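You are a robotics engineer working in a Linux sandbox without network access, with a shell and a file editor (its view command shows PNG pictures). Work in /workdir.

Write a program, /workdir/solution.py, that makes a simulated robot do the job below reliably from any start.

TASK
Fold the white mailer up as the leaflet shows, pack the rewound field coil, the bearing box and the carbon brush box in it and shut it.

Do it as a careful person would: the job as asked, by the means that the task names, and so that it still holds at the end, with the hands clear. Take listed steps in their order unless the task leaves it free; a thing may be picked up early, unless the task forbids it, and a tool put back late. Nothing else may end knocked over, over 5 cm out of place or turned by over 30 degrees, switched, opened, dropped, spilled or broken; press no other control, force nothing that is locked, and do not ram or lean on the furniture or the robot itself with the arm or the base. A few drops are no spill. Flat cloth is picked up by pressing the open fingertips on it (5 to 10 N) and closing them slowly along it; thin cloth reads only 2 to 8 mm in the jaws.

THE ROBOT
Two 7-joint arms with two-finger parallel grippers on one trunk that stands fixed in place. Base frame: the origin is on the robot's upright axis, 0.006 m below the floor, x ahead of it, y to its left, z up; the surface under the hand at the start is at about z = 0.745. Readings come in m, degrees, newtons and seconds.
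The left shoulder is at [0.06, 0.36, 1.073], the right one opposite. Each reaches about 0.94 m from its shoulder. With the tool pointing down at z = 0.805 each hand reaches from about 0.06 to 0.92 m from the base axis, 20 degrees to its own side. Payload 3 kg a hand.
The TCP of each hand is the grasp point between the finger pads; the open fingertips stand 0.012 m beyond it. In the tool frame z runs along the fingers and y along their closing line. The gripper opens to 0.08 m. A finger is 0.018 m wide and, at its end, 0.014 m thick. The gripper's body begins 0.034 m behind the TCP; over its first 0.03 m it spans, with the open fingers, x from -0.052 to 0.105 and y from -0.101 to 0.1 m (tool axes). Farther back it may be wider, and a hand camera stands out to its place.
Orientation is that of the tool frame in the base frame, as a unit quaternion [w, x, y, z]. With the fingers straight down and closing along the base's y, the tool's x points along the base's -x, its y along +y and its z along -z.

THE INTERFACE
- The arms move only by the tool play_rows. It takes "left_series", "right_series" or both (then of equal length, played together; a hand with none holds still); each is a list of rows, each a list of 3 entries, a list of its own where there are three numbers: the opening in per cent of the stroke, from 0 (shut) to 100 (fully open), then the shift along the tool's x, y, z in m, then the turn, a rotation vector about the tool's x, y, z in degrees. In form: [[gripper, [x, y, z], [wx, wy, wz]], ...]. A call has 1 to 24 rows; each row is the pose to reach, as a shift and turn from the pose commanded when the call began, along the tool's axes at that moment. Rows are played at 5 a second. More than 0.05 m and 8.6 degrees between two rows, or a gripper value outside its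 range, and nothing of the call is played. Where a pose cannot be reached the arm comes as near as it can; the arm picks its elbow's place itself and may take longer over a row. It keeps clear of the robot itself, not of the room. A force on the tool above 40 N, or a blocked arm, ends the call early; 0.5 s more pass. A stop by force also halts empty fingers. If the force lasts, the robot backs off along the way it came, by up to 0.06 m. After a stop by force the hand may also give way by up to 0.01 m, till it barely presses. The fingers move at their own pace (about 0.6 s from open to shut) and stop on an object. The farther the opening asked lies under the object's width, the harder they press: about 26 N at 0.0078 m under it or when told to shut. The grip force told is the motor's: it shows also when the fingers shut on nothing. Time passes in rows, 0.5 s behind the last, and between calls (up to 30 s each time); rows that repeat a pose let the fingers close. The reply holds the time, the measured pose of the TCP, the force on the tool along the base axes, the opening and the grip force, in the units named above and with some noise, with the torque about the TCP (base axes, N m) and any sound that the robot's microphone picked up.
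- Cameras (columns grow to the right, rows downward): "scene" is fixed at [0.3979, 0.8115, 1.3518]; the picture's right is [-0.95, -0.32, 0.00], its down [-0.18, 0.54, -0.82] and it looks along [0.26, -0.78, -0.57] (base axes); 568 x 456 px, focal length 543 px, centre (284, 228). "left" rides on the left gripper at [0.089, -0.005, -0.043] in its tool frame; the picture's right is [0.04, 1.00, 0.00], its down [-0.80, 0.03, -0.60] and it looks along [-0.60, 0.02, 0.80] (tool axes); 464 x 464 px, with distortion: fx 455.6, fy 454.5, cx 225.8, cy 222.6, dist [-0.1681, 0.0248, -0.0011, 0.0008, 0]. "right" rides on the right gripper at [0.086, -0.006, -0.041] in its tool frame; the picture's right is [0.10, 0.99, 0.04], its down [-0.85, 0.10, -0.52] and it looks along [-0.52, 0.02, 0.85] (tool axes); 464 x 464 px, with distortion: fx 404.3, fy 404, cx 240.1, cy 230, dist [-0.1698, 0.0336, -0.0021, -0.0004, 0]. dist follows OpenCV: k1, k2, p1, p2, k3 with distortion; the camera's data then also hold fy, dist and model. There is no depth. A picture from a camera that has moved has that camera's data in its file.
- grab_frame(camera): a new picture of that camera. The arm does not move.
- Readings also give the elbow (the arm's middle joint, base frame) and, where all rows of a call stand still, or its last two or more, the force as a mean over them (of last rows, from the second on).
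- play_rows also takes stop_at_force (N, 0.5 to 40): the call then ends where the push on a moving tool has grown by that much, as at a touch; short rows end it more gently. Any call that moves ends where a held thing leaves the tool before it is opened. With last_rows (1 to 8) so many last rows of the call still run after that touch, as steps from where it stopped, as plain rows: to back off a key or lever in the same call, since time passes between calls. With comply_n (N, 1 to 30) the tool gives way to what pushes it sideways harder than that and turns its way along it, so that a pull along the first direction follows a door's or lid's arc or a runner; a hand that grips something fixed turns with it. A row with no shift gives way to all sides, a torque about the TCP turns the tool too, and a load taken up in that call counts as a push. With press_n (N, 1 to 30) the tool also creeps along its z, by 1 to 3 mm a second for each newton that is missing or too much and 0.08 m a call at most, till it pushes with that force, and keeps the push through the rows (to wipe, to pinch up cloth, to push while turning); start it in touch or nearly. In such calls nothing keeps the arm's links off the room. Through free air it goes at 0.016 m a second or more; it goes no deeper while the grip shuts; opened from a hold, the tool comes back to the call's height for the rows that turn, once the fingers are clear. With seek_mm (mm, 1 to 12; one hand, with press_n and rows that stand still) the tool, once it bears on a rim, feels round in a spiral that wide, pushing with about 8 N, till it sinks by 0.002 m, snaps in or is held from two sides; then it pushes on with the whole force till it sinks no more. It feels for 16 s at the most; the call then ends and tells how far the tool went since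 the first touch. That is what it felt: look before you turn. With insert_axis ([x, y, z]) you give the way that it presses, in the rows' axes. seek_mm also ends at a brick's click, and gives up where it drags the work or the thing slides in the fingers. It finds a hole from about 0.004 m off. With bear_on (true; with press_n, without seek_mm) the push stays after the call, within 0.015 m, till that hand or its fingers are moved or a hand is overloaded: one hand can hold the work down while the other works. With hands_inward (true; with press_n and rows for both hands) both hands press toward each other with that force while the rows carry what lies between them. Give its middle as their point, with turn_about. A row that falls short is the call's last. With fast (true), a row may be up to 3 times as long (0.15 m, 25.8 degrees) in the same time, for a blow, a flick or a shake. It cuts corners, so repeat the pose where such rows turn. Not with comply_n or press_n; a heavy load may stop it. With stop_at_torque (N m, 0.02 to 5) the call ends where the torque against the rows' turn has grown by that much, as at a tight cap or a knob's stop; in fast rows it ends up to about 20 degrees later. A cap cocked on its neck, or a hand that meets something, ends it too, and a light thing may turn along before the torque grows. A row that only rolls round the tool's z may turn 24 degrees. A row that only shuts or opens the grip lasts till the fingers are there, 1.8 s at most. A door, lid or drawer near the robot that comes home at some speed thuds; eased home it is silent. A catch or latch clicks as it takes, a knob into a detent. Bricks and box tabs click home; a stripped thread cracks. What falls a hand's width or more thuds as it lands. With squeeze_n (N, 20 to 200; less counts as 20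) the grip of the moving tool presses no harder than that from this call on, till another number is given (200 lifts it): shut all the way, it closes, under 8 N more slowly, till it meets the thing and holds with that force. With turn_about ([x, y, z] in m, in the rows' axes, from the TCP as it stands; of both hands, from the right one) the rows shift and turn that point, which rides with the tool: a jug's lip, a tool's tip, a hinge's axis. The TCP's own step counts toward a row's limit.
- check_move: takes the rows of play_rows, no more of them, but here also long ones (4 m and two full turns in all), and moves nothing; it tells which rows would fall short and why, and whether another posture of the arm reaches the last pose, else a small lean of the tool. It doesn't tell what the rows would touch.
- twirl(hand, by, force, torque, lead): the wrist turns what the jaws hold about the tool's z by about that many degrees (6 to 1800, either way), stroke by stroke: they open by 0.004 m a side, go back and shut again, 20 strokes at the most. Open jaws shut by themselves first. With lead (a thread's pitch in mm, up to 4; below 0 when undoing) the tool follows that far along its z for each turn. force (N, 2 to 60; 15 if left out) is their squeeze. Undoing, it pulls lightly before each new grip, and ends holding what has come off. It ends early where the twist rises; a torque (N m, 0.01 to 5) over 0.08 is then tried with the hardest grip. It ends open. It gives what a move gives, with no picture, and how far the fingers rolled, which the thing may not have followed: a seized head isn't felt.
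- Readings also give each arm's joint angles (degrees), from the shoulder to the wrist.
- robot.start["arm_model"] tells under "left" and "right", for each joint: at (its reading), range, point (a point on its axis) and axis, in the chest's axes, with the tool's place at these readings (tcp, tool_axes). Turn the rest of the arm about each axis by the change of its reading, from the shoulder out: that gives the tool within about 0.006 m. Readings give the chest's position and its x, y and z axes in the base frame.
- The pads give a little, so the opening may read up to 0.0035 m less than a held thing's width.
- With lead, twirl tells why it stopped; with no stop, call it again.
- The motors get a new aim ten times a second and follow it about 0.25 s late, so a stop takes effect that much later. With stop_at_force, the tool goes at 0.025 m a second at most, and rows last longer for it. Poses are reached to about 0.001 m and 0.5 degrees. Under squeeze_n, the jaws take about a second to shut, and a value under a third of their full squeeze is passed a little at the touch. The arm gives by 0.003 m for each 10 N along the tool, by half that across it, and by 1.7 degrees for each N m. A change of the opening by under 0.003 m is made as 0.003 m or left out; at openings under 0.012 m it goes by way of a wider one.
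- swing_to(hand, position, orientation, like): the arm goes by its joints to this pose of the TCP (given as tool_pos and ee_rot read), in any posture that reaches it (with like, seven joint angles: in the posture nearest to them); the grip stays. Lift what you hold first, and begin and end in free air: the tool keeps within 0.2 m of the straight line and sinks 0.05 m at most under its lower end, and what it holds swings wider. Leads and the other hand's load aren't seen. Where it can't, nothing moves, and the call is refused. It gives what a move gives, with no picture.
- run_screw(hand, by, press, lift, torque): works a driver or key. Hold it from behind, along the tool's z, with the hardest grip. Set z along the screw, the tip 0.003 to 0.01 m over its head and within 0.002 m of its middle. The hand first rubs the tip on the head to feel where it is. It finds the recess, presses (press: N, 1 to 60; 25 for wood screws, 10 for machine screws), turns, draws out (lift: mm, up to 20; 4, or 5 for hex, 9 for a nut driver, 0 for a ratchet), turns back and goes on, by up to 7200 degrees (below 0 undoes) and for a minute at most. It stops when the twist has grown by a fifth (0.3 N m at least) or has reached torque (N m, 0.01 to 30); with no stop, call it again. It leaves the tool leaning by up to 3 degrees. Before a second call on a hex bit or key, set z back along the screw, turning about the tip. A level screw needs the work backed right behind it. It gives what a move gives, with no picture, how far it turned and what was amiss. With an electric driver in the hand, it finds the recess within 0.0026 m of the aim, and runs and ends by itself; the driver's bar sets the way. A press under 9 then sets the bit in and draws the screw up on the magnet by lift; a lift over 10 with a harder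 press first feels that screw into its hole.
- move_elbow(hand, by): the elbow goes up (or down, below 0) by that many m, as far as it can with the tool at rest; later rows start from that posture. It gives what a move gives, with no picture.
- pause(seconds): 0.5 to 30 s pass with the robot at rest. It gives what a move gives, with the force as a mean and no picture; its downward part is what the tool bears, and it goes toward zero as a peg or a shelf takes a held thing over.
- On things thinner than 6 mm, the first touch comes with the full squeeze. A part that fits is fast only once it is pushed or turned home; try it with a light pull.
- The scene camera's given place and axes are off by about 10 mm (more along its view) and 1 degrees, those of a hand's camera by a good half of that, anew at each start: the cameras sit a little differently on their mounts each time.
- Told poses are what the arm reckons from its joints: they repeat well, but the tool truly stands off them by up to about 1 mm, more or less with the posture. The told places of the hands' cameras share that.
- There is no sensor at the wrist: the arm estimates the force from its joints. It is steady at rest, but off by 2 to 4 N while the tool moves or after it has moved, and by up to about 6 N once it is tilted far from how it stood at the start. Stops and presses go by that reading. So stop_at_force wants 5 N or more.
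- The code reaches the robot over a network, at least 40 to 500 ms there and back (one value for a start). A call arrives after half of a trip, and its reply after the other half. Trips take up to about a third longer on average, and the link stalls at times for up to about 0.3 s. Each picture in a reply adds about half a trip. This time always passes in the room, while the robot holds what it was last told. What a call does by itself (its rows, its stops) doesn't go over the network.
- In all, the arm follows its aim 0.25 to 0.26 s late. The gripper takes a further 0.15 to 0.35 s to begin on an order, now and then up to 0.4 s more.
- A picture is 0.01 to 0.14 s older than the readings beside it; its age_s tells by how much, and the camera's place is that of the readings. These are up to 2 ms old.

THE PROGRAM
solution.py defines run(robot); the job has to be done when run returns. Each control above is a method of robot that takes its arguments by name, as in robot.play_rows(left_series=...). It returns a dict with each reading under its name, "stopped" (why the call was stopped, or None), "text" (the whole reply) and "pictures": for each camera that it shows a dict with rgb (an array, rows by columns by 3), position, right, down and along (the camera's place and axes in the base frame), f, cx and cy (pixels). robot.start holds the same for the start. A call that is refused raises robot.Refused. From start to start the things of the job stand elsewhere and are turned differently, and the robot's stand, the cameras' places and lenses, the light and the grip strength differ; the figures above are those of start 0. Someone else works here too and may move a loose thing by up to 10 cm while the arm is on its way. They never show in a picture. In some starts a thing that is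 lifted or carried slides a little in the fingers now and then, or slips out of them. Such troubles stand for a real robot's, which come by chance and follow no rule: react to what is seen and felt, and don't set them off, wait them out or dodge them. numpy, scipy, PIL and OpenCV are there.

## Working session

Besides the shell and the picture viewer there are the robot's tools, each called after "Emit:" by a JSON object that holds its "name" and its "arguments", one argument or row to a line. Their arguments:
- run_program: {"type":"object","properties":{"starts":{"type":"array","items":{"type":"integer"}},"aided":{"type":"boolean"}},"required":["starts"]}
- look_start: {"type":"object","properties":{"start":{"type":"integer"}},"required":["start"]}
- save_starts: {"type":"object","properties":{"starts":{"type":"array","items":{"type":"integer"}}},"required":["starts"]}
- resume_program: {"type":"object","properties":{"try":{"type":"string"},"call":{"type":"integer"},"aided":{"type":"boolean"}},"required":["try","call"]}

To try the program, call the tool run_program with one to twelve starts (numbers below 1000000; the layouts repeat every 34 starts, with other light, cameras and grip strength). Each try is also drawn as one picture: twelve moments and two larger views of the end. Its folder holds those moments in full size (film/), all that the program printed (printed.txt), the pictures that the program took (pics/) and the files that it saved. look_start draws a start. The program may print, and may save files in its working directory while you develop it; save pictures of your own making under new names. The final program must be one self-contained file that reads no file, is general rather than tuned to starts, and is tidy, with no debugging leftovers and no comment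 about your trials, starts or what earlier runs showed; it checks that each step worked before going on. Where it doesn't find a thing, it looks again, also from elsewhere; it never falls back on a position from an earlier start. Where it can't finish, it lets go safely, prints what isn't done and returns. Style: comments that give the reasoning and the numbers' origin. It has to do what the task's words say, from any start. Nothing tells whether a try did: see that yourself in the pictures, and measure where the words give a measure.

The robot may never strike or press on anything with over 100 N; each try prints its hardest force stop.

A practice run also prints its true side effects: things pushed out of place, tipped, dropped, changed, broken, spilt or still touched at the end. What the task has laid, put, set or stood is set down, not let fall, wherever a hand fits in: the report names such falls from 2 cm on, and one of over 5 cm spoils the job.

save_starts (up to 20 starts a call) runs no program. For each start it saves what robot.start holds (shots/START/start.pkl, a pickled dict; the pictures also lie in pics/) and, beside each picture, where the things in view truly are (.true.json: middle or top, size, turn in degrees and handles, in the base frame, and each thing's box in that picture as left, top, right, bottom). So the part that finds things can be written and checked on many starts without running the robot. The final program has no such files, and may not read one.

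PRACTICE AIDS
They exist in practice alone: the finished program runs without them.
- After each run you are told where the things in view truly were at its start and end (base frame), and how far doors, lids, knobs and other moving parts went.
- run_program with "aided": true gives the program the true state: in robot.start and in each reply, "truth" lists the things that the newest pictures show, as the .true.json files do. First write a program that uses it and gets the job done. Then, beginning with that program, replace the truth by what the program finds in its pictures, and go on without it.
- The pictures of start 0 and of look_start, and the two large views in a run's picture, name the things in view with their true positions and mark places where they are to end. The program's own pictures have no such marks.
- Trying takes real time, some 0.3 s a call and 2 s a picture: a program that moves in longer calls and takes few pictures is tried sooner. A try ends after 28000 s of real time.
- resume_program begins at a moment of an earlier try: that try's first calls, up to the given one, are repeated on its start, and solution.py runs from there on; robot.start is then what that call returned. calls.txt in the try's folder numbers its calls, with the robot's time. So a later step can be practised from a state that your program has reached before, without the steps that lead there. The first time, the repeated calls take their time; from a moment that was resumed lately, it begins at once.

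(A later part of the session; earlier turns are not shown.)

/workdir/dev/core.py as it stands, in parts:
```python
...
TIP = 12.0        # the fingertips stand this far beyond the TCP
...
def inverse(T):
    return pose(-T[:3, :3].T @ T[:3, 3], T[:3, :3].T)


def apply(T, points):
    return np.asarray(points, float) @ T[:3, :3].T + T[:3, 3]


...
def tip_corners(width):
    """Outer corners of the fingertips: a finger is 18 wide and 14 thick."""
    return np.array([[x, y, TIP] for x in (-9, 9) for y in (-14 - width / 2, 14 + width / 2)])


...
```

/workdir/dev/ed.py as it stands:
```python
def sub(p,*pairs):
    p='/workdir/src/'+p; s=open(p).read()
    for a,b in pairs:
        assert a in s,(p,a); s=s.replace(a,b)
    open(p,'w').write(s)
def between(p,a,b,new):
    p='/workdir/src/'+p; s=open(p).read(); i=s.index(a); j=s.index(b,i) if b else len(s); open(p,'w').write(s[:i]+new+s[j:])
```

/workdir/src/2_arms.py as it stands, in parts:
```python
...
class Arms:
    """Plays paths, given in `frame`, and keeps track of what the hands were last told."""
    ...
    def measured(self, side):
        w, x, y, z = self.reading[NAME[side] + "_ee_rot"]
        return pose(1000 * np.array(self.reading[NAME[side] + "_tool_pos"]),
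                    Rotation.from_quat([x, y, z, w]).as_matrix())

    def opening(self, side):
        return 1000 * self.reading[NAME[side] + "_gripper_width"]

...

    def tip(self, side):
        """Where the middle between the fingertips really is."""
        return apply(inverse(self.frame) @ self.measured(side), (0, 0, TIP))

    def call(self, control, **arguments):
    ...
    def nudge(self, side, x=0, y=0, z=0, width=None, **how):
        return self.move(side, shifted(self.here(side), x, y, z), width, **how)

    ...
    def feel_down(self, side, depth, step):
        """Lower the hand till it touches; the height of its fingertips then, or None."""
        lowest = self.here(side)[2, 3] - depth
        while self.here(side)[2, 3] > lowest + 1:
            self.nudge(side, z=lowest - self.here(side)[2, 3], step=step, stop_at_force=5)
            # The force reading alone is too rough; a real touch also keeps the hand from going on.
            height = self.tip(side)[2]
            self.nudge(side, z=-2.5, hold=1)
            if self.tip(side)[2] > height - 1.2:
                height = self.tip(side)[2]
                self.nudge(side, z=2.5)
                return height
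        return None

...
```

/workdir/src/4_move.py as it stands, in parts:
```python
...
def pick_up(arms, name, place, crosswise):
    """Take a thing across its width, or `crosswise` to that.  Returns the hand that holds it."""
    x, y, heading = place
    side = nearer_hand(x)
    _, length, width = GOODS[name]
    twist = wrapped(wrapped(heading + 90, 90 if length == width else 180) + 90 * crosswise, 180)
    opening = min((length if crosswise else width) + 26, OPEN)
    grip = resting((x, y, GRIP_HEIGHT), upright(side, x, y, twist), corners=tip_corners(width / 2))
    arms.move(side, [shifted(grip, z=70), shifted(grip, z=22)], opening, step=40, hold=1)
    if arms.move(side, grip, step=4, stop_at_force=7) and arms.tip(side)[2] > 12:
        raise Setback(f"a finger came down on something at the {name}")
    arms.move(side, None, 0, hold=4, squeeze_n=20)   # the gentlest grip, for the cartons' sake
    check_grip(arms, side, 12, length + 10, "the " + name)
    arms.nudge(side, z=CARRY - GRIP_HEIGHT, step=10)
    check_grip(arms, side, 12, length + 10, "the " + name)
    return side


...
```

```bash
cd /workdir && cat runs/068_start11/out.txt | cut -c1-220; cat dev/aid.py
```

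```text
1 views_from:27 L[-250,379,488 F0,1,0 g80.0] R[249,379,488 F-1,-1,1 g80.0]
4 views_from:27 L[-250,379,488 F-2,1,-1 g80.0] R[250,379,488 F0,0,1 g80.0]
7 views_from:27 L[-250,379,488 F0,1,1 g80.0] R[250,379,488 F0,0,1 g80.0]
== 9 calibrate at 105,609,-79d err -4.3,1.0,4.5/-0.4
10 feel_bench:31 L[-72,502,32 F0,1,0 g0.0/22N] R[420,400,318 F-2,-2,1 g80.0] box -4,1,4/0,0,-1 
11 feel_bench:32 L[-72,502,5 F1,0,2 g0.0/21N] 
12 feel_bench:32 L[-72,502,5 F0,-2,6 g0.0/22N] 
13 feel_bench:32 L[-72,502,5 F1,0,2 g0.0/21N] 
14 feel_bench:33 L[-72,502,65 F0,0,0 g0.0/21N] 
== 14 calibrate at 104,609,-78d err -3.7,2.2,-0.2/-0.7
15 look_at:72 L[-419,398,319 F1,2,0 g0.0/21N] R[268,474,274 F-1,0,3 g80.0] box -4,2,0/0,0,-1 
== 16 look field 268,478,36 err -1,-1,1d
17 pick_up:82 R[268,479,29 F0,0,2 g68.0] 
18 pick_up:83 R[268,479,7 F-1,-1,2 g68.0] 
19 pick_up:85 R[268,479,7 F0,-1,2 g41.9/16N] 
20 pick_up:87 R[268,478,46 F0,0,-2 g41.9/17N] 
21 park:3 R[424,466,45 F-3,0,-1 g41.9/16N] 
22 set_down:95 R[424,466,29 F0,0,-1 g41.9/16N] 
23 set_down:96 R[424,467,8 F1,0,0 g41.9/16N] 
24 set_down:96 R[424,467,7 F0,1,5 g41.9/16N] 
25 set_down:96 R[424,466,8 F0,0,-1 g41.9/16N] 
26 set_down:97 R[424,466,8 F-1,-1,1 g49.9] 
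27 set_down:98 R[424,466,77 F0,-2,-1 g49.9] 
28 look_at:72 L[-254,701,262 F0,1,0 g80.0] R[421,400,317 F-1,0,-1 g49.9] 
== 29 look box -251,782,61 err 4,-6,1d
30 pick_up:82 L[-250,781,28 F-1,-1,1 g70.9] 
31 pick_up:83 L[-251,782,7 F0,-1,2 g70.9] 
32 pick_up:85 L[-251,782,7 F0,-1,2 g42.8/18N] 
33 pick_up:87 L[-250,781,45 F1,0,0 g42.8/18N] 
34 park:3 L[-354,782,44 F0,0,0 g42.8/18N] 
35 set_down:95 L[-354,782,29 F1,0,0 g42.8/17N] 
36 set_down:96 L[-354,782,7 F1,-1,-1 g42.8/18N] 
37 set_down:96 L[-354,782,7 F0,0,2 g42.8/18N] 
38 set_down:96 L[-354,782,7 F1,-1,0 g42.8/18N] 
39 set_down:97 L[-354,782,7 F1,-1,0 g50.8] 
40 set_down:98 L[-354,781,76 F2,0,1 g50.8] 
41 look_at:72 L[-419,399,317 F-1,1,1 g50.8] R[380,545,273 F0,0,1 g79.9] 
== 42 look brush 382,547,98 err -1,0,1d
43 pick_up:82 R[382,546,29 F-1,0,1 g60.0] 
44 pick_up:83 R[382,546,17 F-1,-1,1 g60.0] 
## While making room where the carbon brush box lies: a finger came down on something at the carbon brush box
45 let_go:41 R[382,546,17 F0,-1,1 g79.9] 
46 let_go:44 R[382,547,102 F0,0,0 g79.9] 
47 let_go:46 R[420,400,313 F0,1,1 g79.9] 
48 let_go:41 L[-419,399,317 F-1,0,-1 g79.8] 
49 let_go:44 L[-419,399,402 F1,0,0 g79.8] 
50 let_go:46 L[-420,400,314 F0,1,1 g79.8] 
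51 look_at:72 L[-420,400,318 F0,0,-1 g79.8] R[381,545,273 F0,-2,1 g79.9] 
== 52 look brush 443,530,101 err -2,0,1d
53 views_from:27 L[-250,378,488 F0,-1,1 g79.8] R[250,378,487 F0,0,1 g79.9] 
56 slide_blank:56 L[-21,763,8 F2,-1,0 g0.0/21N] R[231,453,6 F0,0,2 g0.0/21N] 
57 slide_blank:60 L[-21,763,2 F1,-1,1 g0.0/21N] 
58 slide_blank:60 L[-21,763,2 F-1,-4,6 g0.0/21N] 
59 slide_blank:60 L[-21,763,2 F1,-1,1 g0.0/21N] 
60 slide_blank:64 L[-21,763,5 F1,-1,0 g0.0/21N] 
61 slide_blank:60 R[231,453,0 F0,0,1 g0.0/21N] 
62 slide_blank:60 R[231,453,0 F1,-1,8 g0.0/21N] 
63 slide_blank:60 R[231,453,0 F0,0,2 g0.0/21N] 
64 slide_blank:64 R[230,453,1 F1,-1,1 g0.0/21N] 
65 slide_blank:65 L[-7,753,5 F0,0,1 g0.0/21N] R[216,463,1 F0,-2,0 g0.0/21N] 
67 slide_blank:70 L[-117,433,3 F1,1,1 g0.0/21N] R[218,580,1 F1,-2,1 g0.0/21N] box -69,-35,0/0,0,3 
68 slide_blank:71 L[-123,427,50 F0,1,0 g0.0/21N] R[225,586,50 F0,-1,-1 g0.0/21N] box -70,-30,0/0,0,5 
69 views_from:27 L[-250,377,488 F0,1,0 g79.5] R[250,378,488 F-1,-1,1 g80.0] 
72 slide_blank:56 L[-80,809,9 F1,-1,0 g0.0/21N] R[199,522,7 F-1,1,0 g0.0/22N] box -5,3,0/0,0,-1 
73 slide_blank:60 L[-80,809,3 F-1,1,0 g0.0/21N] 
74 slide_blank:60 L[-80,809,3 F-2,0,4 g0.0/21N] 
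75 slide_blank:60 L[-80,809,3 F-1,1,1 g0.0/21N] 
## While laying the blank square: a fingertip came down on the card
76 let_go:41 L[-80,809,3 F-1,1,0 g35.0] 
77 let_go:44 L[-80,788,84 F-1,1,0 g35.0] 
78 let_go:46 L[-418,399,312 F0,2,2 g35.0] 
79 let_go:41 R[199,522,7 F0,0,0 g35.0] 
80 let_go:44 R[199,521,92 F-1,0,-1 g35.0] 
81 let_go:46 R[419,400,314 F-1,0,-1 g35.0] 
   ~ 82 left 26,-44,-32,152,-23,69,11 > -14,-37,4,153,2,64,-12 0.3,-0.3,-0.1
83 views_from:27 L[-251,377,489 F0,0,1 g80.0] R[250,378,489 F0,0,0 g80.0] 
86 slide_blank:56 L[-79,808,11 F0,1,0 g0.0/22N] R[199,521,7 F0,-2,0 g0.0/21N] 
87 slide_blank:60 L[-78,809,3 F1,-2,0 g0.0/21N] 
88 slide_blank:60 L[-78,809,3 F0,-3,3 g0.0/21N] 
89 slide_blank:60 L[-78,809,3 F1,-2,1 g0.0/21N] 
## While laying the blank square: a fingertip came down on the card
90 let_go:41 L[-78,809,3 F1,-2,0 g35.0] box -4,3,0/0,0,-1 
91 let_go:44 L[-79,788,85 F1,2,-2 g35.0] 
92 let_go:46 L[-418,399,313 F3,1,-1 g35.0] 
93 let_go:41 R[199,521,7 F-1,1,0 g35.0] 
94 let_go:44 R[199,521,92 F0,0,1 g35.0] 
95 let_go:46 R[419,400,313 F-1,-1,1 g35.0] box -5,3,0/0,0,-1 
96 views_from:27 L[-248,377,487 F0,0,2 g80.0] R[249,378,489 F0,0,1 g80.0] 
99 slide_blank:56 L[-80,809,10 F2,0,-1 g0.0/21N] R[199,521,7 F0,0,1 g0.0/21N] 
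100 slide_blank:60 L[-80,808,3 F-1,1,1 g0.0/21N] 
101 slide_blank:60 L[-80,809,3 F-1,0,4 g0.0/21N] 
102 slide_blank:60 L[-80,808,3 F0,1,1 g0.0/21N] 
## While laying the blank square: a fingertip came down on the card
103 let_go:41 L[-80,808,3 F-1,1,1 g35.0] 
104 let_go:44 L[-80,787,85 F1,-1,1 g35.0] 
105 let_go:46 L[-420,399,313 F-1,0,-1 g35.0] 
106 let_go:41 R[199,521,7 F0,0,0 g35.0] 
107 let_go:44 R[200,521,92 F0,0,-1 g35.0] 
108 let_go:46 R[420,400,314 F0,0,0 g35.0] 
109 views_from:27 L[-250,377,487 F0,0,1 g79.6] R[250,378,488 F0,-1,1 g80.0] 
112 slide_blank:56 L[-80,809,10 F1,1,0 g0.0/21N] R[199,521,7 F-2,0,2 g0.0/21N] 
113 slide_blank:60 L[-80,808,3 F1,0,0 g0.0/21N] 
114 slide_blank:60 L[-80,809,3 F0,-2,6 g0.0/21N] 
115 slide_blank:60 L[-80,809,3 F2,0,1 g0.0/21N] 
## While laying the blank square: a fingertip came down on the card
116 let_go:41 L[-80,809,3 F1,0,1 g35.0] 
117 let_go:44 L[-80,788,84 F1,0,-1 g35.0] 
118 let_go:46 L[-419,399,312 F1,1,0 g35.0] 
119 let_go:41 R[199,521,7 F-1,-1,1 g35.0] 
120 let_go:44 R[199,521,92 F0,0,1 g35.0] 
121 let_go:46 R[420,400,314 F-1,0,1 g35.0] 
## Not done: laying the blank square, folding the front wall up, folding the back wall up, folding the right ears in, folding the left ears in, creasing the right wall, locking the right wall, locking the left wall, pack
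"""development harness: logs every move (with the truth when aided) and every watch"""
import core,time,sys,pickle,traceback,builtins
from core import *
LONG={'front wall':'front','back wall':'back','lid':'lid','tuck flap':'tuck'}; SH={'front':'F','back':'B','lid':'L','tuck':'T','floor':'_'}
for s in SIDES:
    for a,k,b in (('front ear','front ear','fe'),('back ear','back ear','be'),('outer wall','outer','o'),('wall top','top','t'),('inner wall','inner','i'),('lid wing','wing','w')):
        LONG[NAME[s]+' '+a]=(k,s); SH[k,s]=NAME[s][0]+b
class S: n=0; ang={}; shown={}; box=None; things={}; log=[]; watches=[]; fresh=set(); cheat=False; job=None; states={}; finds=[]
def out(*a):
    with open('out.txt','a') as f: builtins.print(*a,file=f)
def both(*a): out('##',*a); builtins.print(*a)
core.print=both
f=lambda v,d=0:','.join(f'{round(float(x),d)+0.:.{d}f}' for x in v)
def absorb(truth):
    T={t['name']:t for t in truth}; S.things.update(T)
    a={LONG[n[13:]]:t['now'] for n,t in T.items() if 'now' in t and n[13:] in LONG}
    if 'white mailer' in T:
        A=[(0,0,1.5)]; B=[T['white mailer']['centre']]
        for n,p in {'front wall':(0,-61.5),'back wall':(0,61.5),'left outer wall':(-98,0),'right outer wall':(98,0)}.items():
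            if 'white mailer '+n in T: A.append((*p,1.5)); B.append(T['white mailer '+n]['pivot'])
        A=np.array(A); B=np.array(B)*1000
        R=turn('z',T['white mailer']['yaw']) if np.linalg.matrix_rank(A-A.mean(0))<2 else Rotation.align_vectors(B-B.mean(0),A-A.mean(0))[0].as_matrix()
        S.box=pose(B.mean(0)-R@A.mean(0),R)
        for k,sg in (('front',-1),('back',1)):
            for side in ('left','right'):
                t=T.get(f'white mailer {side} {k} ear')
                if t and k not in a: v=R.T@t['axis']*(sg if side=='left' else -sg); a[k]=np.degrees(np.arctan2(v[2],sg*v[1]))
    S.ang.update(a); S.fresh|=set(a)
_call=Arms.call
def call(a,control,**k):
    old=a.reading; r=_call(a,control,**k); S.n+=1
    if control=='swing_to': h=k['hand']; out('   ~',S.n,h,f(old[h+'_joint angles']),'>',f(r[h+'_joint angles']),f(1000*(np.array(r[h+'_tool_pos'])-k['position']),1))
    if 'truth' in r: absorb(r['truth'])
    x={p:q for p,q in r.items() if ('out of reach' in p or p in('stopped','heard')) and q}
    if x and 'as was asked' not in str(x): out('   !',S.n,str(x)[:200],*([f(r[NAME[s]+'_joint angles']) for s in SIDES] if 'reach' in str(x) else []))
    return r
Arms.call=call
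_play=Arms.play
def play(a,rows,options):
    try: return _play(a,rows,options)
    finally:
        fr=[x for x in traceback.extract_stack() if x.name not in('play','move','move_both','nudge','jaws','feel_down')][-1]
        o=f'{S.n} {fr.name}:{fr.lineno%100}'
        for s in SIDES:
            if s in rows or np.linalg.norm(a.force(s)-S.shown.get(('F',s),0))>5: S.shown['F',s]=a.force(s); o+=f' {NAME[s][0].upper()}[{f(a.tip(s))} F{f(a.force(s))} g{a.opening(s):.1f}'+(f'/{g:.0f}N' if (g:=a.reading[NAME[s]+'_gripper_force'])>1.5 else '')+']'
        if S.box is not None and S.job.eyes.mailer is not None:
            D=inverse(S.job.eyes.mailer)@S.box; b=f'{f(D[:3,3])}/{f(turn_vector(D[:3,:3]))}'
            if b!=S.shown.get('box'): o+=' box '+b; S.shown['box']=b
            ch={k:v for k,v in S.ang.items() if abs(v-S.shown.get(k,0))>2.4}; S.shown.update(ch); o+=' '+' '.join(f'{SH[k]}={v:.0f}' for k,v in ch.items())
        out(o); S.log.append(dict(n=S.n,told=dict(a.told),width=dict(a.width),frame=a.frame,box=S.box,ang=dict(S.ang),meas={s:a.measured(s) for s in SIDES},w={s:a.opening(s) for s in SIDES},q={s:a.reading[NAME[s]+'_joint angles'] for s in SIDES}))
Arms.play=play
_view=Eyes.view
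def view(e,side):
    v=_view(e,side); v.args=(side,v.lens,e.arms.measured(side),e.arms.opening(side)); v.err=e.errors[side].copy(); S.last=v; return v
Eyes.view=view
_vf=Eyes.views_from
def vf(e,*a): S.views=_vf(e,*a); return S.views
Eyes.views_from=vf
_watch=Eyes.watch
def watch(e,*g):
    before=(e.mailer.copy(),dict(e.angles)); j=S.job; t=time.process_time()
    try: _watch(e,*g)
    finally:
        S.watches.append(dict(n=S.n,views=[(v.args,v.err) for v in S.views],before=before,guesses=g,box=S.box,ang=dict(S.ang),white=e.white,wood=e.wood,after=(e.mailer,dict(e.angles))))
        D=inverse(before[0])@e.mailer; o=f'== {S.n} watch q{agreement(S.views,e.mailer,e.angles,2).mean():.2f} {time.process_time()-t:.0f}s moved {f(D[:2,3])},{turn_vector(D[:3,:3])[2]:.0f}d'
        if S.box is not None: D=inverse(e.mailer)@S.box; o+=f' err {f(D[:3,3],1)}/{turn_vector(D[:3,:3])[2]:.1f}'
        out(o,' '.join(f'{SH[k]}={v:.0f}'+(f'({S.ang[k]:.0f})' if abs(S.ang.get(k,v)-v)>4 else '') for k,v in e.angles.items() if abs(v-before[1][k])>4 or abs(S.ang.get(k,v)-v)>4))
    S.states[S.n]=pickle.dumps(({k:v for k,v in vars(e).items() if k!='arms'},{k:v for k,v in vars(j).items() if k not in('arms','eyes')},e.arms.told,e.arms.width,e.arms.frame,S.ang,S.shown))
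Eyes.watch=watch
_cal=Eyes.calibrate
def cal(e,views):
    r=_cal(e,views); B=inverse(e.bench)@e.mailer; o=f'== {S.n} calibrate at {f(B[:2,3])},{turn_vector(B[:3,:3])[2]:.0f}d'
    if S.box is not None: D=inverse(e.mailer)@S.box; o+=f' err {f(D[:3,3],1)}/{turn_vector(D[:3,:3])[2]:.1f}'
    out(o); return r
Eyes.calibrate=cal
_look=Eyes.look_at
def look(e,name,x,y):
    p=_look(e,name,x,y); o=f'== {S.n} look {name.split()[1]} {p if p is None else f(p)}'; t=S.things.get(name)
    if t and p is not None: o+=f' err {f(p[:2]-apply(inverse(e.bench),np.array(t["centre"])*1000)[:2])},{wrapped(p[2]-t["yaw"]-90,90):.0f}d'
    S.finds.append((name,x,y,S.last.args,S.last.err,e.bench,e.white,e.wood,t)); out(o); return p
Eyes.look_at=look
_init=Job.__init__
def init(j,robot): _init(j,robot); S.job=j
Job.__init__=init
def guarded(fn):
    try: fn()
    finally: pickle.dump(dict(log=S.log,watches=S.watches,states=S.states,finds=S.finds),open('log.pkl','wb'))
def resume(robot,folder,call):
    j=Job(robot); E,J,j.arms.told,j.arms.width,j.arms.frame,S.ang,S.shown=pickle.loads(pickle.load(open(f'/workdir/runs/{folder}/log.pkl','rb'))['states'][call])
    vars(j.eyes).update(E); vars(j).update(J); S.n=call; return j
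def resume_mid(robot,folder,watch_folder,watch_call,call):
    """resume between watches: job state from an earlier watch, arm aims from the move log"""
    j=resume(robot,watch_folder,watch_call); r=[r for r in pickle.load(open(f'/workdir/runs/{folder}/log.pkl','rb'))['log'] if r['n']==call][-1]
    S.n=call; S.ang=r['ang']; S.box=r['box']; j.arms.frame=r['frame']; j.arms.told=r.get('told',r['meas']); j.arms.width=r.get('width',r['w']); return j
```

View /workdir/runs/068_start11/film.png

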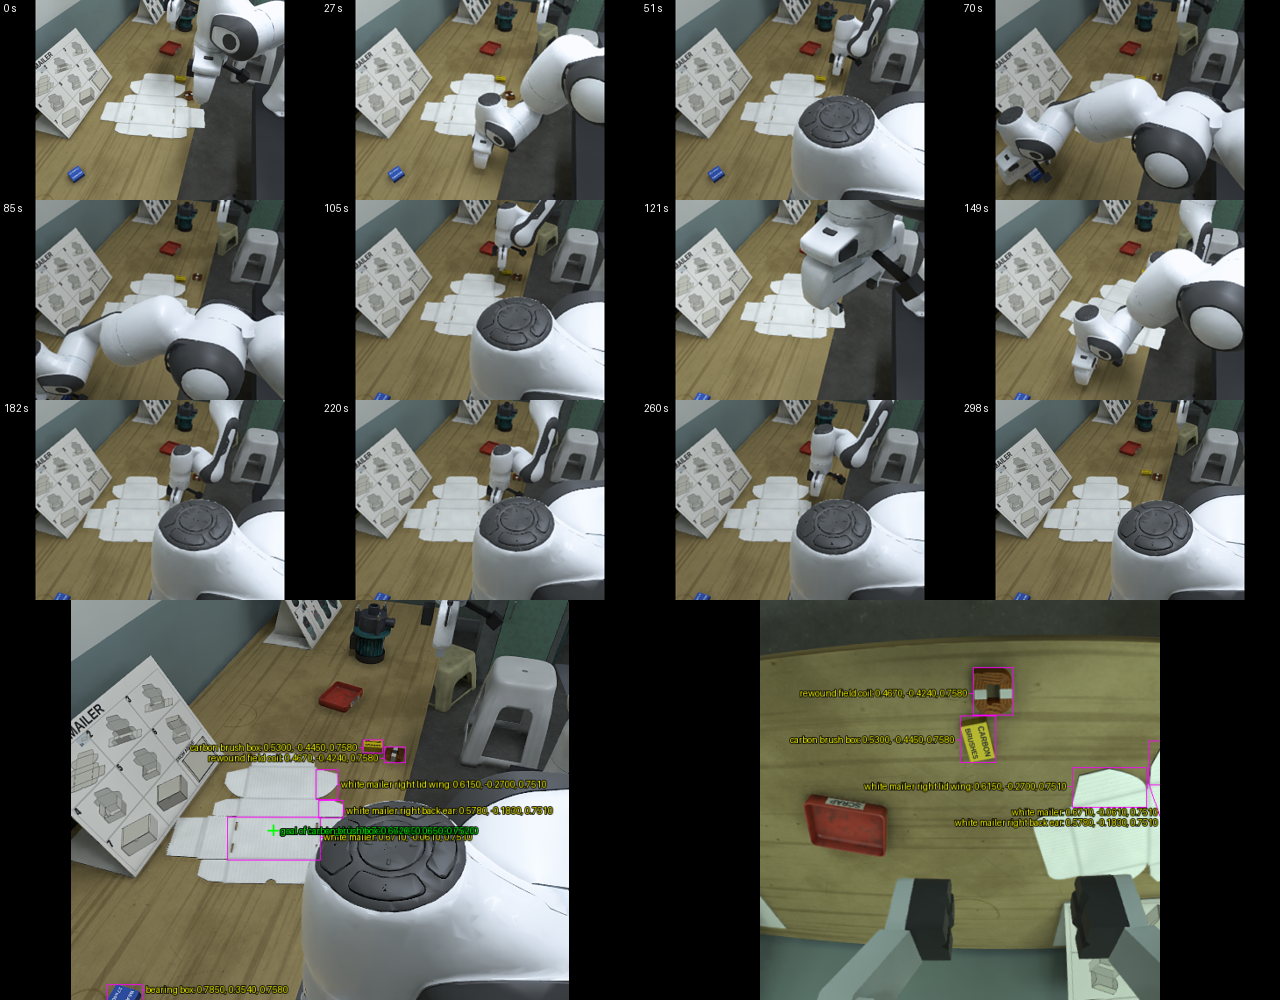

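```bash
cd /workdir && python3 - <<'E'
import sys; sys.path.insert(0,'dev')
from ed import *
sub('src/2_arms.py',('''    def tip(self, side):
        """Where the middle between the fingertips really is."""
        return apply(inverse(self.frame) @ self.measured(side), (0, 0, TIP))
''','''    def height(self, side):
        """How high the lowest corner of the fingertips really is."""
        return apply(inverse(self.frame) @ self.measured(side), tip_corners(self.opening(side)))[:, 2].min()
'''),('''            height = self.tip(side)[2]
            self.nudge(side, z=-2.5, hold=1)
            if self.tip(side)[2] > height - 1.2:
                height = self.tip(side)[2]''','''            height = self.height(side)
            self.nudge(side, z=-2.5, hold=1)
            if self.height(side) > height - 1.2:
                height = self.height(side)'''))
sub('src/4_move.py',('arms.tip(side)[2] > 12','arms.height(side) > 12'))
sub('dev/aid.py',('_call=Arms.call','Arms.tip=lambda a,side:apply(inverse(a.frame)@a.measured(side),(0,0,TIP))\n_call=Arms.call'))
E
grep -n "\.tip(" src/*.py; grep -n "watch" runs/068_start17/out.txt | cut -c1-200; 
```

```text
src/2_arms.py:160:            height = self.tip(side)[2]
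src/2_arms.py:162:            if self.tip(side)[2] > height - 1.2:
src/2_arms.py:163:                height = self.tip(side)[2]
src/4_move.py:78:    if arms.move(side, grip, step=4, stop_at_force=7) and arms.tip(side)[2] > 12:
58:== 72 watch q0.97 0s moved 0,-1,-0d err -0.6,1.0,-0.4/0.1 
69:== 84 watch q0.83 1s moved 0,2,-0d err -1.1,0.7,-0.4/-0.2 F=68
90:== 108 watch q0.70 1s moved -3,-5,0d err -0.3,1.8,-0.4/-0.1 B=61
100:== 121 watch q0.76 1s moved 0,1,0d err 0.1,0.9,-0.4/-0.3 B=49 rfe=69 rbe=62
110:== 134 watch q0.79 1s moved 0,1,-0d err 0.0,1.3,-0.4/-0.1 F=59 lfe=73 lbe=76
126:== 153 watch q0.75 2s moved -3,4,2d err 0.1,0.9,-0.4/-0.0 F=66 ro=45
193:== 224 watch q0.56 2s moved 4,-3,-2d err 0.4,1.3,-0.4/-0.2 B=65 lfe=64 lbe=63 rfe=90(70) rbe=90(69) rt=90(39) ri=90(68)
202:== 233 watch q0.75 5s moved 0,0,-0d err 0.1,1.5,-0.4/-0.1 rfe=77(70) rbe=79(69) rt=32(39) ri=63(68)
226:== 259 watch q0.67 5s moved 2,2,1d err 0.1,1.3,-0.4/0.7 B=59 rfe=75(68) rbe=60 ro=51(40) rt=67(37) ri=-9(66)
251:== 286 watch q0.68 4s moved 3,5,3d err 0.1,2.2,-0.4/-0.2 rfe=68 rbe=59(63) ro=56(41) rt=47(34) ri=2(70)Traceback (most recent call last):
  File "<stdin>", line 3, in <module>
  File "/workdir/dev/ed.py", line 2, in sub
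    p='/workdir/src/'+p; s=open(p).read()
                           ~~~~^^^
FileNotFoundError: [Errno 2] No such file or directory: '/workdir/src/src/2_arms.py'
```

View /workdir/runs/068_start17/film.png

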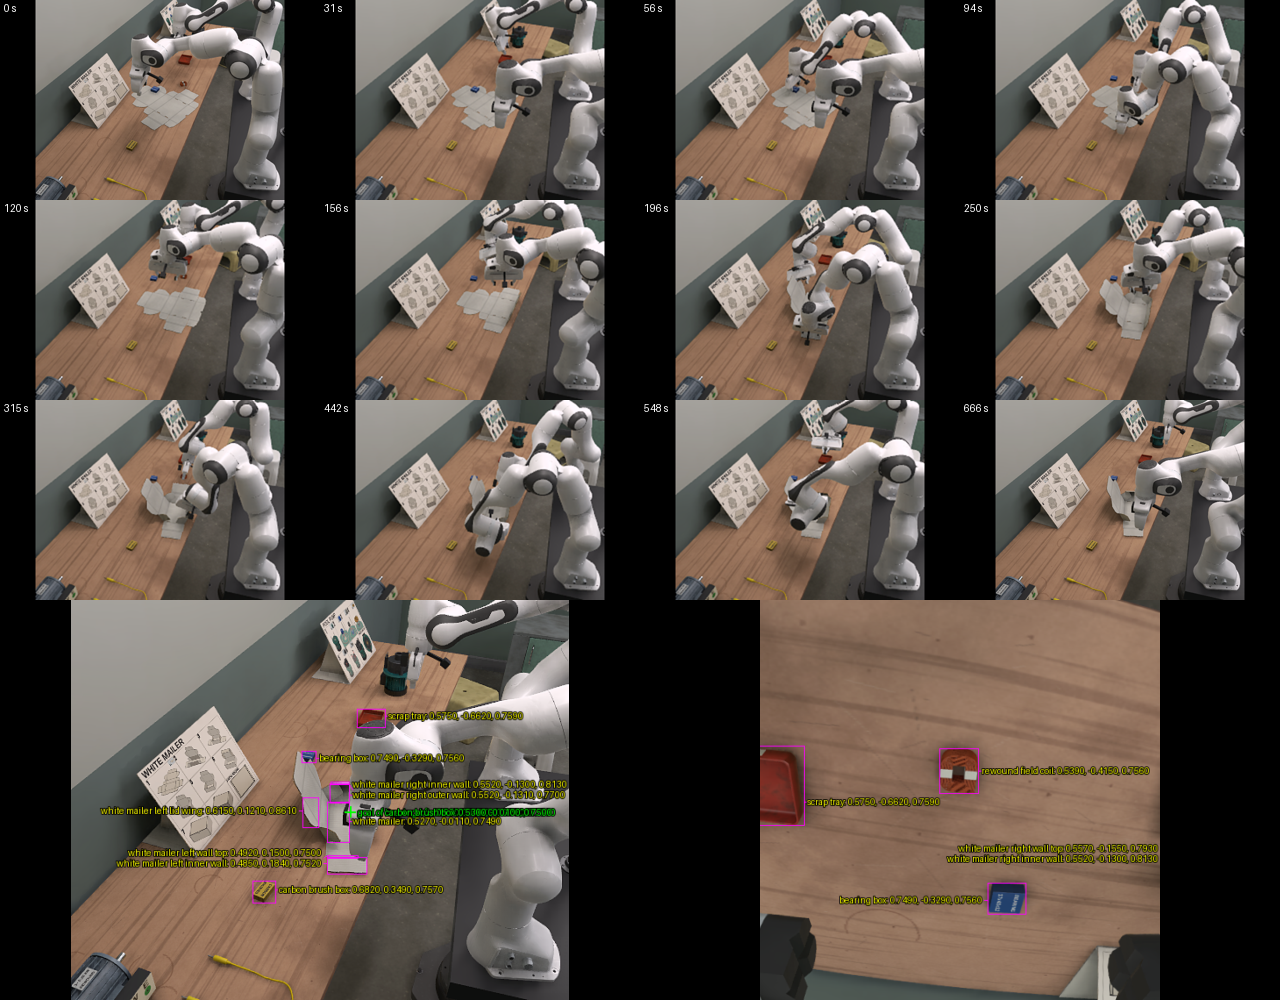

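```bash
cd /workdir && python3 - <<'E'
import sys; sys.path.insert(0,'dev')
from ed import *
sub('2_arms.py',('''    def tip(self, side):
        """Where the middle between the fingertips really is."""
        return apply(inverse(self.frame) @ self.measured(side), (0, 0, TIP))
''','''    def height(self, side):
        """How high the lowest corner of the fingertips really is."""
        return apply(inverse(self.frame) @ self.measured(side), tip_corners(self.opening(side)))[:, 2].min()
'''),('''            height = self.tip(side)[2]
            self.nudge(side, z=-2.5, hold=1)
            if self.tip(side)[2] > height - 1.2:
                height = self.tip(side)[2]''','''            height = self.height(side)
            self.nudge(side, z=-2.5, hold=1)
            if self.height(side) > height - 1.2:
                height = self.height(side)'''))
sub('4_move.py',('arms.tip(side)[2] > 12','arms.height(side) > 12'))
sub('../dev/aid.py',('_call=Arms.call','Arms.tip=lambda a,side:apply(inverse(a.frame)@a.measured(side),(0,0,TIP))\n_call=Arms.call'))
E
./rg 068_start17 108 260; echo; echo GOOD; grep -A45 "lock_first" runs/068_start7/out.txt | head -48 | cut -c1-200
```

```text
== 108 watch q0.70 1s moved -3,-5,0d err -0.3,1.8,-0.4/-0.1 B=61
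109 press_down:31 L[-200,0,12 F0,-1,0 g80.1] box 0,1,0/0,0,0 
110 press_down:32 L[-200,0,6 F1,-5,17 g80.1] 
112 fold_ear:35 R[132,102,19 F0,-1,-1 g0.0/25N] 
113 fold_ear:36 R[72,49,48 F1,-2,-1 g0.0/25N] B=48 rbe=123
114 fold_ear:37 R[177,54,95 F-1,0,-2 g0.0/25N] rbe=63
115 fold_ear:35 R[133,-99,25 F0,-1,-1 g0.0/25N] rfe=7
116 fold_ear:36 R[72,-42,46 F0,-1,0 g0.0/25N] box 0,3,0/0,0,0 rfe=132
117 fold_ear:37 R[178,-49,93 F-1,0,-2 g0.0/25N] F=66 rfe=68
119 views_from:27 L[-168,-29,298 F-1,1,0 g80.1] R[169,-30,299 F0,-1,0 g79.6] box 0,2,0/0,0,0 
== 121 watch q0.76 1s moved 0,1,0d err 0.1,0.9,-0.4/-0.3 B=49 rfe=69 rbe=62
122 press_down:31 R[200,0,12 F-2,0,1 g79.6] box 0,1,0/0,0,0 
123 press_down:32 R[200,1,6 F-2,-6,17 g79.6] 
125 fold_ear:35 L[-133,105,10 F0,1,-1 g0.0/25N] lbe=3
126 fold_ear:36 L[-70,60,49 F-1,-2,0 g0.0/25N] box 0,1,1/0,1,0 lbe=143 B=54
127 fold_ear:37 L[-178,64,96 F1,-2,-1 g0.0/25N] box 0,1,0/0,0,0 lbe=73
128 fold_ear:35 L[-133,-99,23 F-1,-3,0 g0.0/25N] lfe=5
129 fold_ear:36 L[-71,-44,47 F0,1,-1 g0.0/25N] box 0,3,0/0,0,0 lfe=135 F=58 B=51
130 fold_ear:37 L[-179,-51,94 F1,-2,0 g0.0/25N] lfe=70
132 views_from:27 L[-168,-30,299 F0,1,-1 g79.6] R[169,-30,298 F0,-1,0 g79.6] box 0,2,0/0,0,0 
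== 134 watch q0.79 1s moved 0,1,-0d err 0.0,1.3,-0.4/-0.1 F=59 lfe=73 lbe=76
135 pinch_front_wall:49 L[-55,-77,63 F1,-1,1 g69.5] box 0,1,0/0,0,0 
136 pinch_front_wall:50 L[-54,-77,39 F1,0,0 g69.5] 
137 pinch_front_wall:51 L[-54,-77,39 F1,0,1 g2.9/31N] box -1,0,0/0,0,0 F=67
139 get_under_side:64 R[260,0,36 F-3,-1,-2 g0.0/26N] 
140 get_under_side:65 L[-61,-77,73 F3,0,-2 g2.9/32N] box 0,-2,33/-10,-10,-1 lo=5 F=57
141 get_under_side:66 R[204,0,32 F-1,-1,-2 g0.0/25N] box 1,-2,33/-10,-10,-1 
142 get_under_side:67 L[-55,-77,39 F0,-1,2 g2.9/32N] box -1,0,0/0,0,1 lo=1 F=67 ro=16 rt=6 ri=6
143 raise_side:73 R[104,1,94 F2,-2,-1 g0.0/25N] box -2,0,0/0,0,1 rfe=91 ro=90 rbe=91
144 crease_first_side:16 L[-55,-74,40 F-1,0,1 g2.9/32N] box -2,1,0/0,0,0 F=71
145 crease_first_side:17 R[256,0,86 F-3,-1,-1 g0.0/25N] box -2,0,0/0,0,0 rfe=69 ro=46 rt=1 ri=1
146 crease_first_side:20 R[64,-94,77 F-2,-2,-1 g0.0/25N] rbe=63
147 crease_first_side:21 R[63,-90,64 F-3,-3,4 g0.0/25N] 
148 crease_first_side:22 L[-55,-74,40 F0,-2,0 g39.8] box -3,5,0/0,0,2 F=65
149 crease_first_side:23 L[-55,-94,96 F0,-1,0 g39.8] R[64,-90,63 F-2,-2,-1 g0.0/25N] 
151 views_from:27 L[-169,-29,298 F1,0,1 g79.9] R[169,-30,298 F0,0,0 g79.6] 
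== 153 watch q0.75 2s moved -3,4,2d err 0.1,0.9,-0.4/-0.0 F=66 ro=45
155 lock_first_side:45 L[-95,22,85 F1,-1,-1 g79.9] R[245,0,31 F-2,0,-3 g0.0/24N] box 0,1,0/0,0,0 
156 bear_down:70 L[-95,22,82 F1,-2,-1 g79.9] 
157 bear_down:70 L[-95,22,79 F1,-1,-1 g79.9] 
158 bear_down:70 L[-95,22,77 F1,-2,3 g79.9] 
159 bear_down:70 L[-95,23,77 F0,-2,10 g79.6] 
160 bear_down:70 L[-95,23,77 F0,-2,13 g79.6] box 0,1,1/-1,0,0 
161 lock_first_side:51 L[-95,-4,73 F0,0,13 g79.9] box 0,1,0/0,0,0 B=75 ro=37
163 raise_side:73 R[104,1,94 F2,0,1 g0.0/25N] box 1,0,0/0,0,-1 lbe=69 rfe=91 ro=91 rt=6 ri=6 rbe=91
164 lock_first_side:59 L[-95,-3,71 F2,-2,14 g65.3] box 1,-1,0/0,0,-1 F=72 B=78
165 lock_first_side:59 L[-95,0,70 F0,-1,14 g51.7] F=81
166 lock_first_side:59 L[-95,0,67 F0,-5,15 g38.9] F=88
167 roll_over:85 R[124,1,92 F0,-1,0 g46.2] box 1,-1,1/0,0,-1 lfe=72 rt=14
168 roll_over:87 R[80,3,26 F0,0,4 g46.6] box 2,-1,0/0,0,-1 rt=48 ri=97
169 press_tabs_home:96 R[91,3,25 F-2,-1,2 g30.6/15N] lfe=68 ri=114
170 press_tabs_home:96 L[-94,1,67 F2,-3,10 g38.7] R[96,3,27 F-2,-1,1 g21.6/25N] box 4,-1,0/0,0,-1 lbe=64 rt=54 ri=118
   ! 171 {'stopped': 'stopped in row 3 (right hand): the held thing left the tool; the commanded pose is now the measured one'}
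172 press_tabs_home:98 R[94,2,26 F-1,-1,1 g16.3] box 5,-1,0/0,0,-2 lfe=63 lbe=61 B=82 rt=51
173 press_tabs_home:99 R[94,2,26 F-1,0,1 g16.3] 
174 press_tabs_home:0 R[97,2,27 F1,-1,1 g9.0/17N] rt=57 ri=122
175 bear_down:70 R[97,2,26 F6,-4,7 g9.0/15N] 
176 bear_down:70 R[97,2,25 F7,-6,13 g9.0/16N] 
177 bear_down:70 R[97,2,25 F7,-6,19 g9.0/15N] rt=60
178 bear_down:70 R[97,2,25 F9,-9,27 g9.0/16N] ri=119
179 bear_down:70 R[97,2,25 F9,-9,30 g9.0/16N] 
180 press_tabs_home:3 R[96,2,24 F6,-4,16 g15.2] rt=66 ri=108
181 bear_down:70 R[95,2,24 F6,-6,21 g15.2] rt=70 ri=105
182 bear_down:70 R[95,2,24 F8,-9,29 g15.2] 
183 bear_down:70 R[95,2,24 F6,-10,31 g15.2] 
184 press_tabs_home:98 R[95,2,26 F-1,-1,0 g15.4] rt=64 ri=108
185 press_tabs_home:99 R[95,2,26 F-1,-1,0 g15.4] 
186 press_tabs_home:0 R[96,2,26 F2,0,1 g9.0/22N] ri=116
187 bear_down:70 R[97,2,25 F6,-4,7 g9.0/22N] 
188 bear_down:70 R[97,2,25 F6,-4,13 g9.0/22N] 
189 bear_down:70 R[97,2,25 F8,-6,21 g9.0/22N] 
190 bear_down:70 R[96,3,25 F9,-8,27 g9.0/19N] 
191 bear_down:70 R[96,3,25 F10,-9,30 g9.0/20N] 
192 press_tabs_home:3 R[96,2,24 F6,-5,16 g15.2] rt=69 ri=106
193 bear_down:70 R[96,2,24 F6,-7,22 g15.2] 
194 bear_down:70 R[95,2,24 F8,-9,29 g15.2] 
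195 press_tabs_home:98 R[95,3,25 F-1,0,-1 g15.4] rt=64
196 press_tabs_home:99 R[95,2,26 F-1,-1,0 g15.4] 
197 press_tabs_home:0 R[97,2,26 F2,-2,1 g9.0/11N] ri=117
198 bear_down:70 R[97,2,25 F6,-5,9 g9.0/12N] 
199 bear_down:70 R[97,3,25 F7,-6,14 g9.0/11N] 
200 bear_down:70 R[97,3,24 F8,-6,19 g9.2/12N] 
201 bear_down:70 R[96,3,24 F9,-8,27 g9.2/11N] ri=114
202 bear_down:70 R[96,3,24 F9,-9,30 g9.2/12N] rt=67
203 press_tabs_home:3 R[96,3,24 F5,-5,16 g15.4] ri=107
204 bear_down:70 R[96,3,24 F6,-7,22 g15.4] 
205 bear_down:70 R[95,3,24 F8,-9,29 g15.4] 
206 press_tabs_home:98 R[95,2,26 F0,-3,0 g13.0] F=91 rt=64 ri=111
207 press_tabs_home:99 R[94,3,26 F-1,-3,0 g16.1] rt=61
208 press_tabs_home:0 R[96,3,26 F2,-2,1 g9.0/32N] box 4,-1,0/0,0,-2 ri=118
209 bear_down:70 R[96,3,25 F3,-3,8 g9.0/32N] 
210 bear_down:70 R[96,3,25 F4,-5,15 g9.0/32N] 
211 bear_down:70 R[96,3,25 F5,-8,22 g9.0/32N] 
212 bear_down:70 R[96,3,25 F7,-10,30 g9.0/32N] 
213 press_tabs_home:3 R[95,3,24 F1,-6,13 g15.2] rt=69 ri=106
214 bear_down:70 R[95,3,24 F2,-8,19 g15.0] 
215 bear_down:70 R[94,3,24 F4,-10,26 g15.0] lfe=61
216 bear_down:70 R[94,3,24 F6,-11,31 g15.0] 
217 press_tabs_home:7 R[94,3,25 F0,-1,2 g46.2] box 5,-1,0/0,0,-2 rt=58 ri=95
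218 press_tabs_home:8 R[95,2,80 F0,0,0 g46.2] rfe=87 ro=50 rt=40 ri=71 rbe=81
219 lock_first_side:63 L[-185,-1,116 F2,-2,-1 g39.6] box 5,-2,0/0,0,-2 F=69 rfe=70 B=65 ri=68 rbe=69
221 views_from:27 L[-169,-30,297 F1,0,0 g79.6] R[169,-29,298 F0,0,0 g80.1] box 5,-1,0/0,0,-2 
   ~ 224 right 77,-20,-52,134,-13,57,-42 > 31,-12,-8,135,4,56,-54 0.3,-0.2,-0.5
== 224 watch q0.56 2s moved 4,-3,-2d err 0.4,1.3,-0.4/-0.2 B=65 lfe=64 lbe=63 rfe=90(70) rbe=90(69) rt=90(39) ri=90(68)
## While locking the right wall: it did not stay folded
225 let_go:41 R[169,-30,298 F0,-1,0 g80.1] box 0,1,0/0,0,0 
226 let_go:44 R[175,-30,384 F0,0,0 g80.1] 
227 let_go:46 R[414,-146,317 F1,-1,0 g80.1] 
228 let_go:41 L[-169,-31,297 F1,-1,0 g79.6] 
229 let_go:44 L[-176,-31,382 F0,-1,0 g79.6] 
230 let_go:46 L[-422,-72,316 F2,-1,0 g79.6] 
231 views_from:27 L[-169,-31,298 F1,0,1 g79.6] R[168,-30,298 F0,0,-1 g80.1] 
== 233 watch q0.75 5s moved 0,0,-0d err 0.1,1.5,-0.4/-0.1 rfe=77(70) rbe=79(69) rt=32(39) ri=63(68)
235 lock_first_side:45 L[-95,8,84 F2,-1,-1 g79.6] R[246,-1,31 F-2,-1,-2 g0.0/25N] 
236 bear_down:70 L[-96,8,81 F3,-1,0 g79.6] 
237 bear_down:70 L[-95,8,78 F3,-2,0 g79.6] 
238 bear_down:70 L[-96,9,76 F2,-2,3 g79.6] 
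239 bear_down:70 L[-96,9,75 F2,-2,7 g79.6] box 0,2,0/0,0,0 
240 bear_down:70 L[-96,9,74 F1,-2,13 g79.6] box 1,3,0/0,0,1 lbe=58
241 lock_first_side:51 L[-96,-3,71 F0,1,16 g79.6] box 1,4,0/0,0,2 B=75 ro=43
242 bear_down:70 L[-96,-3,71 F0,0,14 g79.6] 
244 raise_side:73 R[105,0,93 F1,0,0 g0.0/25N] box 2,4,0/0,0,2 rbe=71
245 lock_first_side:59 L[-96,-2,71 F0,-1,14 g67.3] F=76 B=80 ro=39 rbe=74
246 lock_first_side:59 L[-96,0,69 F-2,-2,13 g55.0] F=83 rfe=75 B=83 ro=34
247 lock_first_side:59 L[-96,0,67 F0,-4,15 g43.6] box 2,4,1/0,0,2 F=88 rfe=80 B=80 ro=30 rbe=68
248 roll_over:85 R[125,0,92 F1,-1,1 g46.0] box 2,4,2/0,0,2 
249 roll_over:87 L[-95,1,68 F2,-1,3 g44.0] R[83,0,72 F0,-3,5 g46.0] box 2,4,0/0,0,2 ri=78
## While locking the right wall: the right side wall does not go over its ears
250 let_go:41 R[83,0,72 F0,-1,0 g79.9] B=77 ri=70 rbe=64
251 let_go:44 R[83,-10,154 F1,-1,-1 g79.9] 
252 let_go:46 R[415,-128,314 F0,-1,0 g79.9] B=72
253 let_go:41 L[-95,2,72 F2,-1,6 g78.8] box 2,4,1/0,-1,2 F=72 rfe=68 B=59
254 let_go:44 L[-164,1,92 F3,-2,-2 g79.0] box 2,4,0/0,0,2 F=69
255 let_go:46 L[-423,-83,315 F2,0,0 g79.0] ro=40 rt=37 ri=66
   ~ 256 right 46,-55,-47,150,-38,77,23 > -14,-37,3,153,2,64,-12 -0.2,-0.4,-0.3
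257 views_from:27 L[-169,-31,297 F1,0,0 g79.0] R[169,-29,299 F0,0,0 g79.9] 
== 259 watch q0.67 5s moved 2,2,1d err 0.1,1.3,-0.4/0.7 B=59 rfe=75(68) rbe=60 ro=51(40) rt=67(37) ri=-9(66)

GOOD
156 lock_first_side:45 L[-95,20,85 F-1,2,-1 g79.9] R[245,0,32 F0,-1,1 g0.0/20N] box 1,1,-1/0,0,0 
157 bear_down:70 L[-96,20,82 F0,2,0 g79.9] 
158 bear_down:70 L[-95,20,79 F0,2,0 g79.9] 
159 bear_down:70 L[-95,21,78 F-1,1,5 g79.7] box 1,1,0/-1,0,0 
160 bear_down:70 L[-95,21,77 F-2,1,10 g79.7] box 1,1,1/-1,0,0 
161 bear_down:70 L[-95,22,77 F-2,1,13 g79.7] box 1,1,1/-2,0,0 
162 lock_first_side:51 L[-95,0,74 F-2,1,11 g79.7] box 1,1,0/0,0,0 B=70 ro=42
163 bear_down:70 L[-95,0,74 F-2,0,13 g79.7] box 1,1,-1/0,0,0 
165 raise_side:73 R[104,0,94 F2,0,1 g0.0/20N] box 1,1,0/0,0,0 F=69 rfe=93 ro=92 rt=7 ri=6 rbe=93
166 lock_first_side:59 L[-96,1,72 F-2,0,14 g65.3] F=76 B=77
167 lock_first_side:59 L[-95,1,70 F-2,-1,14 g51.5] F=83 rfe=90 B=82 rbe=90
168 lock_first_side:59 L[-95,2,68 F-3,-2,13 g38.6] F=89 B=88
169 roll_over:85 R[125,1,93 F3,0,1 g45.1] box 1,1,1/0,0,0 lfe=73 lbe=73 rt=11
170 roll_over:87 R[82,2,25 F0,0,-1 g45.9] box 1,1,-1/0,0,0 rt=99 ri=44
   ! 171 {'stopped': 'stopped in row 6 (right hand): the held thing left the tool; the commanded pose is now the measured one'}
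172 press_tabs_home:96 R[94,3,24 F4,-1,-1 g27.2/2N] rt=79 ri=90
   ! 173 {'stopped': 'stopped in row 5 (right hand): the held thing left the tool; the commanded pose is now the measured one'}
174 press_tabs_home:96 L[-95,2,67 F-2,1,17 g38.9] R[98,3,26 F7,-4,-1 g15.3/23N] box 1,1,0/0,0,0 rt=74 ri=106
175 press_tabs_home:98 R[95,2,25 F1,-1,-2 g15.6] box 0,1,0/0,0,0 ri=103
176 press_tabs_home:99 R[95,2,25 F0,-1,-2 g15.6] rt=77
177 press_tabs_home:0 R[95,2,25 F1,-1,-3 g9.4/16N] 
178 bear_down:70 R[95,2,25 F4,-5,4 g9.4/16N] box 0,1,-1/0,0,0 
179 bear_down:70 R[95,2,25 F3,-6,11 g9.4/16N] 
   ! 180 {'heard': 'click, click'}
180 bear_down:70 R[95,2,23 F5,-5,13 g9.5/10N] rt=81 ri=99
181 bear_down:70 R[95,2,23 F6,-8,19 g9.5/10N] 
182 bear_down:70 R[95,3,22 F7,-9,24 g9.5/10N] rt=89 ri=92
183 bear_down:70 R[95,3,22 F8,-11,30 g9.5/11N] 
184 press_tabs_home:3 R[95,3,22 F6,-6,18 g14.6] 
185 bear_down:70 R[95,3,21 F8,-8,25 g14.6] lbe=71
186 bear_down:70 R[95,3,21 F7,-8,30 g14.6] 
187 press_tabs_home:7 R[94,4,22 F1,1,0 g45.6] box 0,1,0/0,0,0 
188 press_tabs_home:8 R[95,3,77 F2,0,-1 g45.6] 
189 lock_first_side:63 L[-185,0,116 F0,1,0 g39.4] box 1,1,-1/0,0,0 
191 views_from:27 L[-169,-29,296 F-1,1,0 g79.6] R[166,-30,298 F0,1,0 g79.6] lfe=69
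   ~ 194 right 71,-11,-48,131,-5,55,-46 > 29,-8,-8,132,4,54,-54 0.2,-0.1,-0.7
== 194 watch q0.75 2s moved -1,0,-0d err 1.5,0.9,-0.9/0.2 F=89 B=89 lbe=74(69) rfe=90 rbe=90 ro=89 rt=90 ri=90
195 pinch_front_wall:49 R[58,-63,68 F0,1,1 g69.5] box 2,1,-1/0,0,0 
196 pinch_front_wall:50 R[58,-63,44 F0,0,0 g69.5] 
197 pinch_front_wall:51 R[58,-63,44 F0,-1,0 g2.9/25N] box 1,-1,0/0,0,0 
199 lock_second_side:75 L[-154,-1,42 F-1,1,0 g50.5] box 1,-2,0/0,0,0 
200 lock_second_side:76 L[-65,1,42 F-6,3,-1 g50.3] R[61,-63,44 F8,-1,1 g3.2/25N] box 6,3,2/2,0,-2 lfe=152 lbe=138
201 lock_second_side:77 L[-65,2,42 F-6,4,-1 g71.6] box 4,1,4/2,1,-1 lfe=160 lbe=160
202 lock_second_side:78 L[-64,0,42 F-6,2,0 g48.3] lfe=150 lbe=142
203 lock_second_side:79 L[-155,0,42 F0,2,-1 g51.2] R[58,-63,44 F0,-1,1 g2.9/26N] box 0,-2,1/0,1,0 lfe=89 lbe=87
204 get_under_side:64 L[-260,-1,36 F1,0,0 g0.0/20N] box 1,-2,1/1,1,0 
205 get_under_side:65 R[65,-63,78 F-2,-2,-2 g2.9/24N] box 1,-1,46/1,11,0 
206 get_under_side:66 L[-205,-1,31 F0,0,0 g0.0/20N] box 0,-1,47/0,11,0 
```

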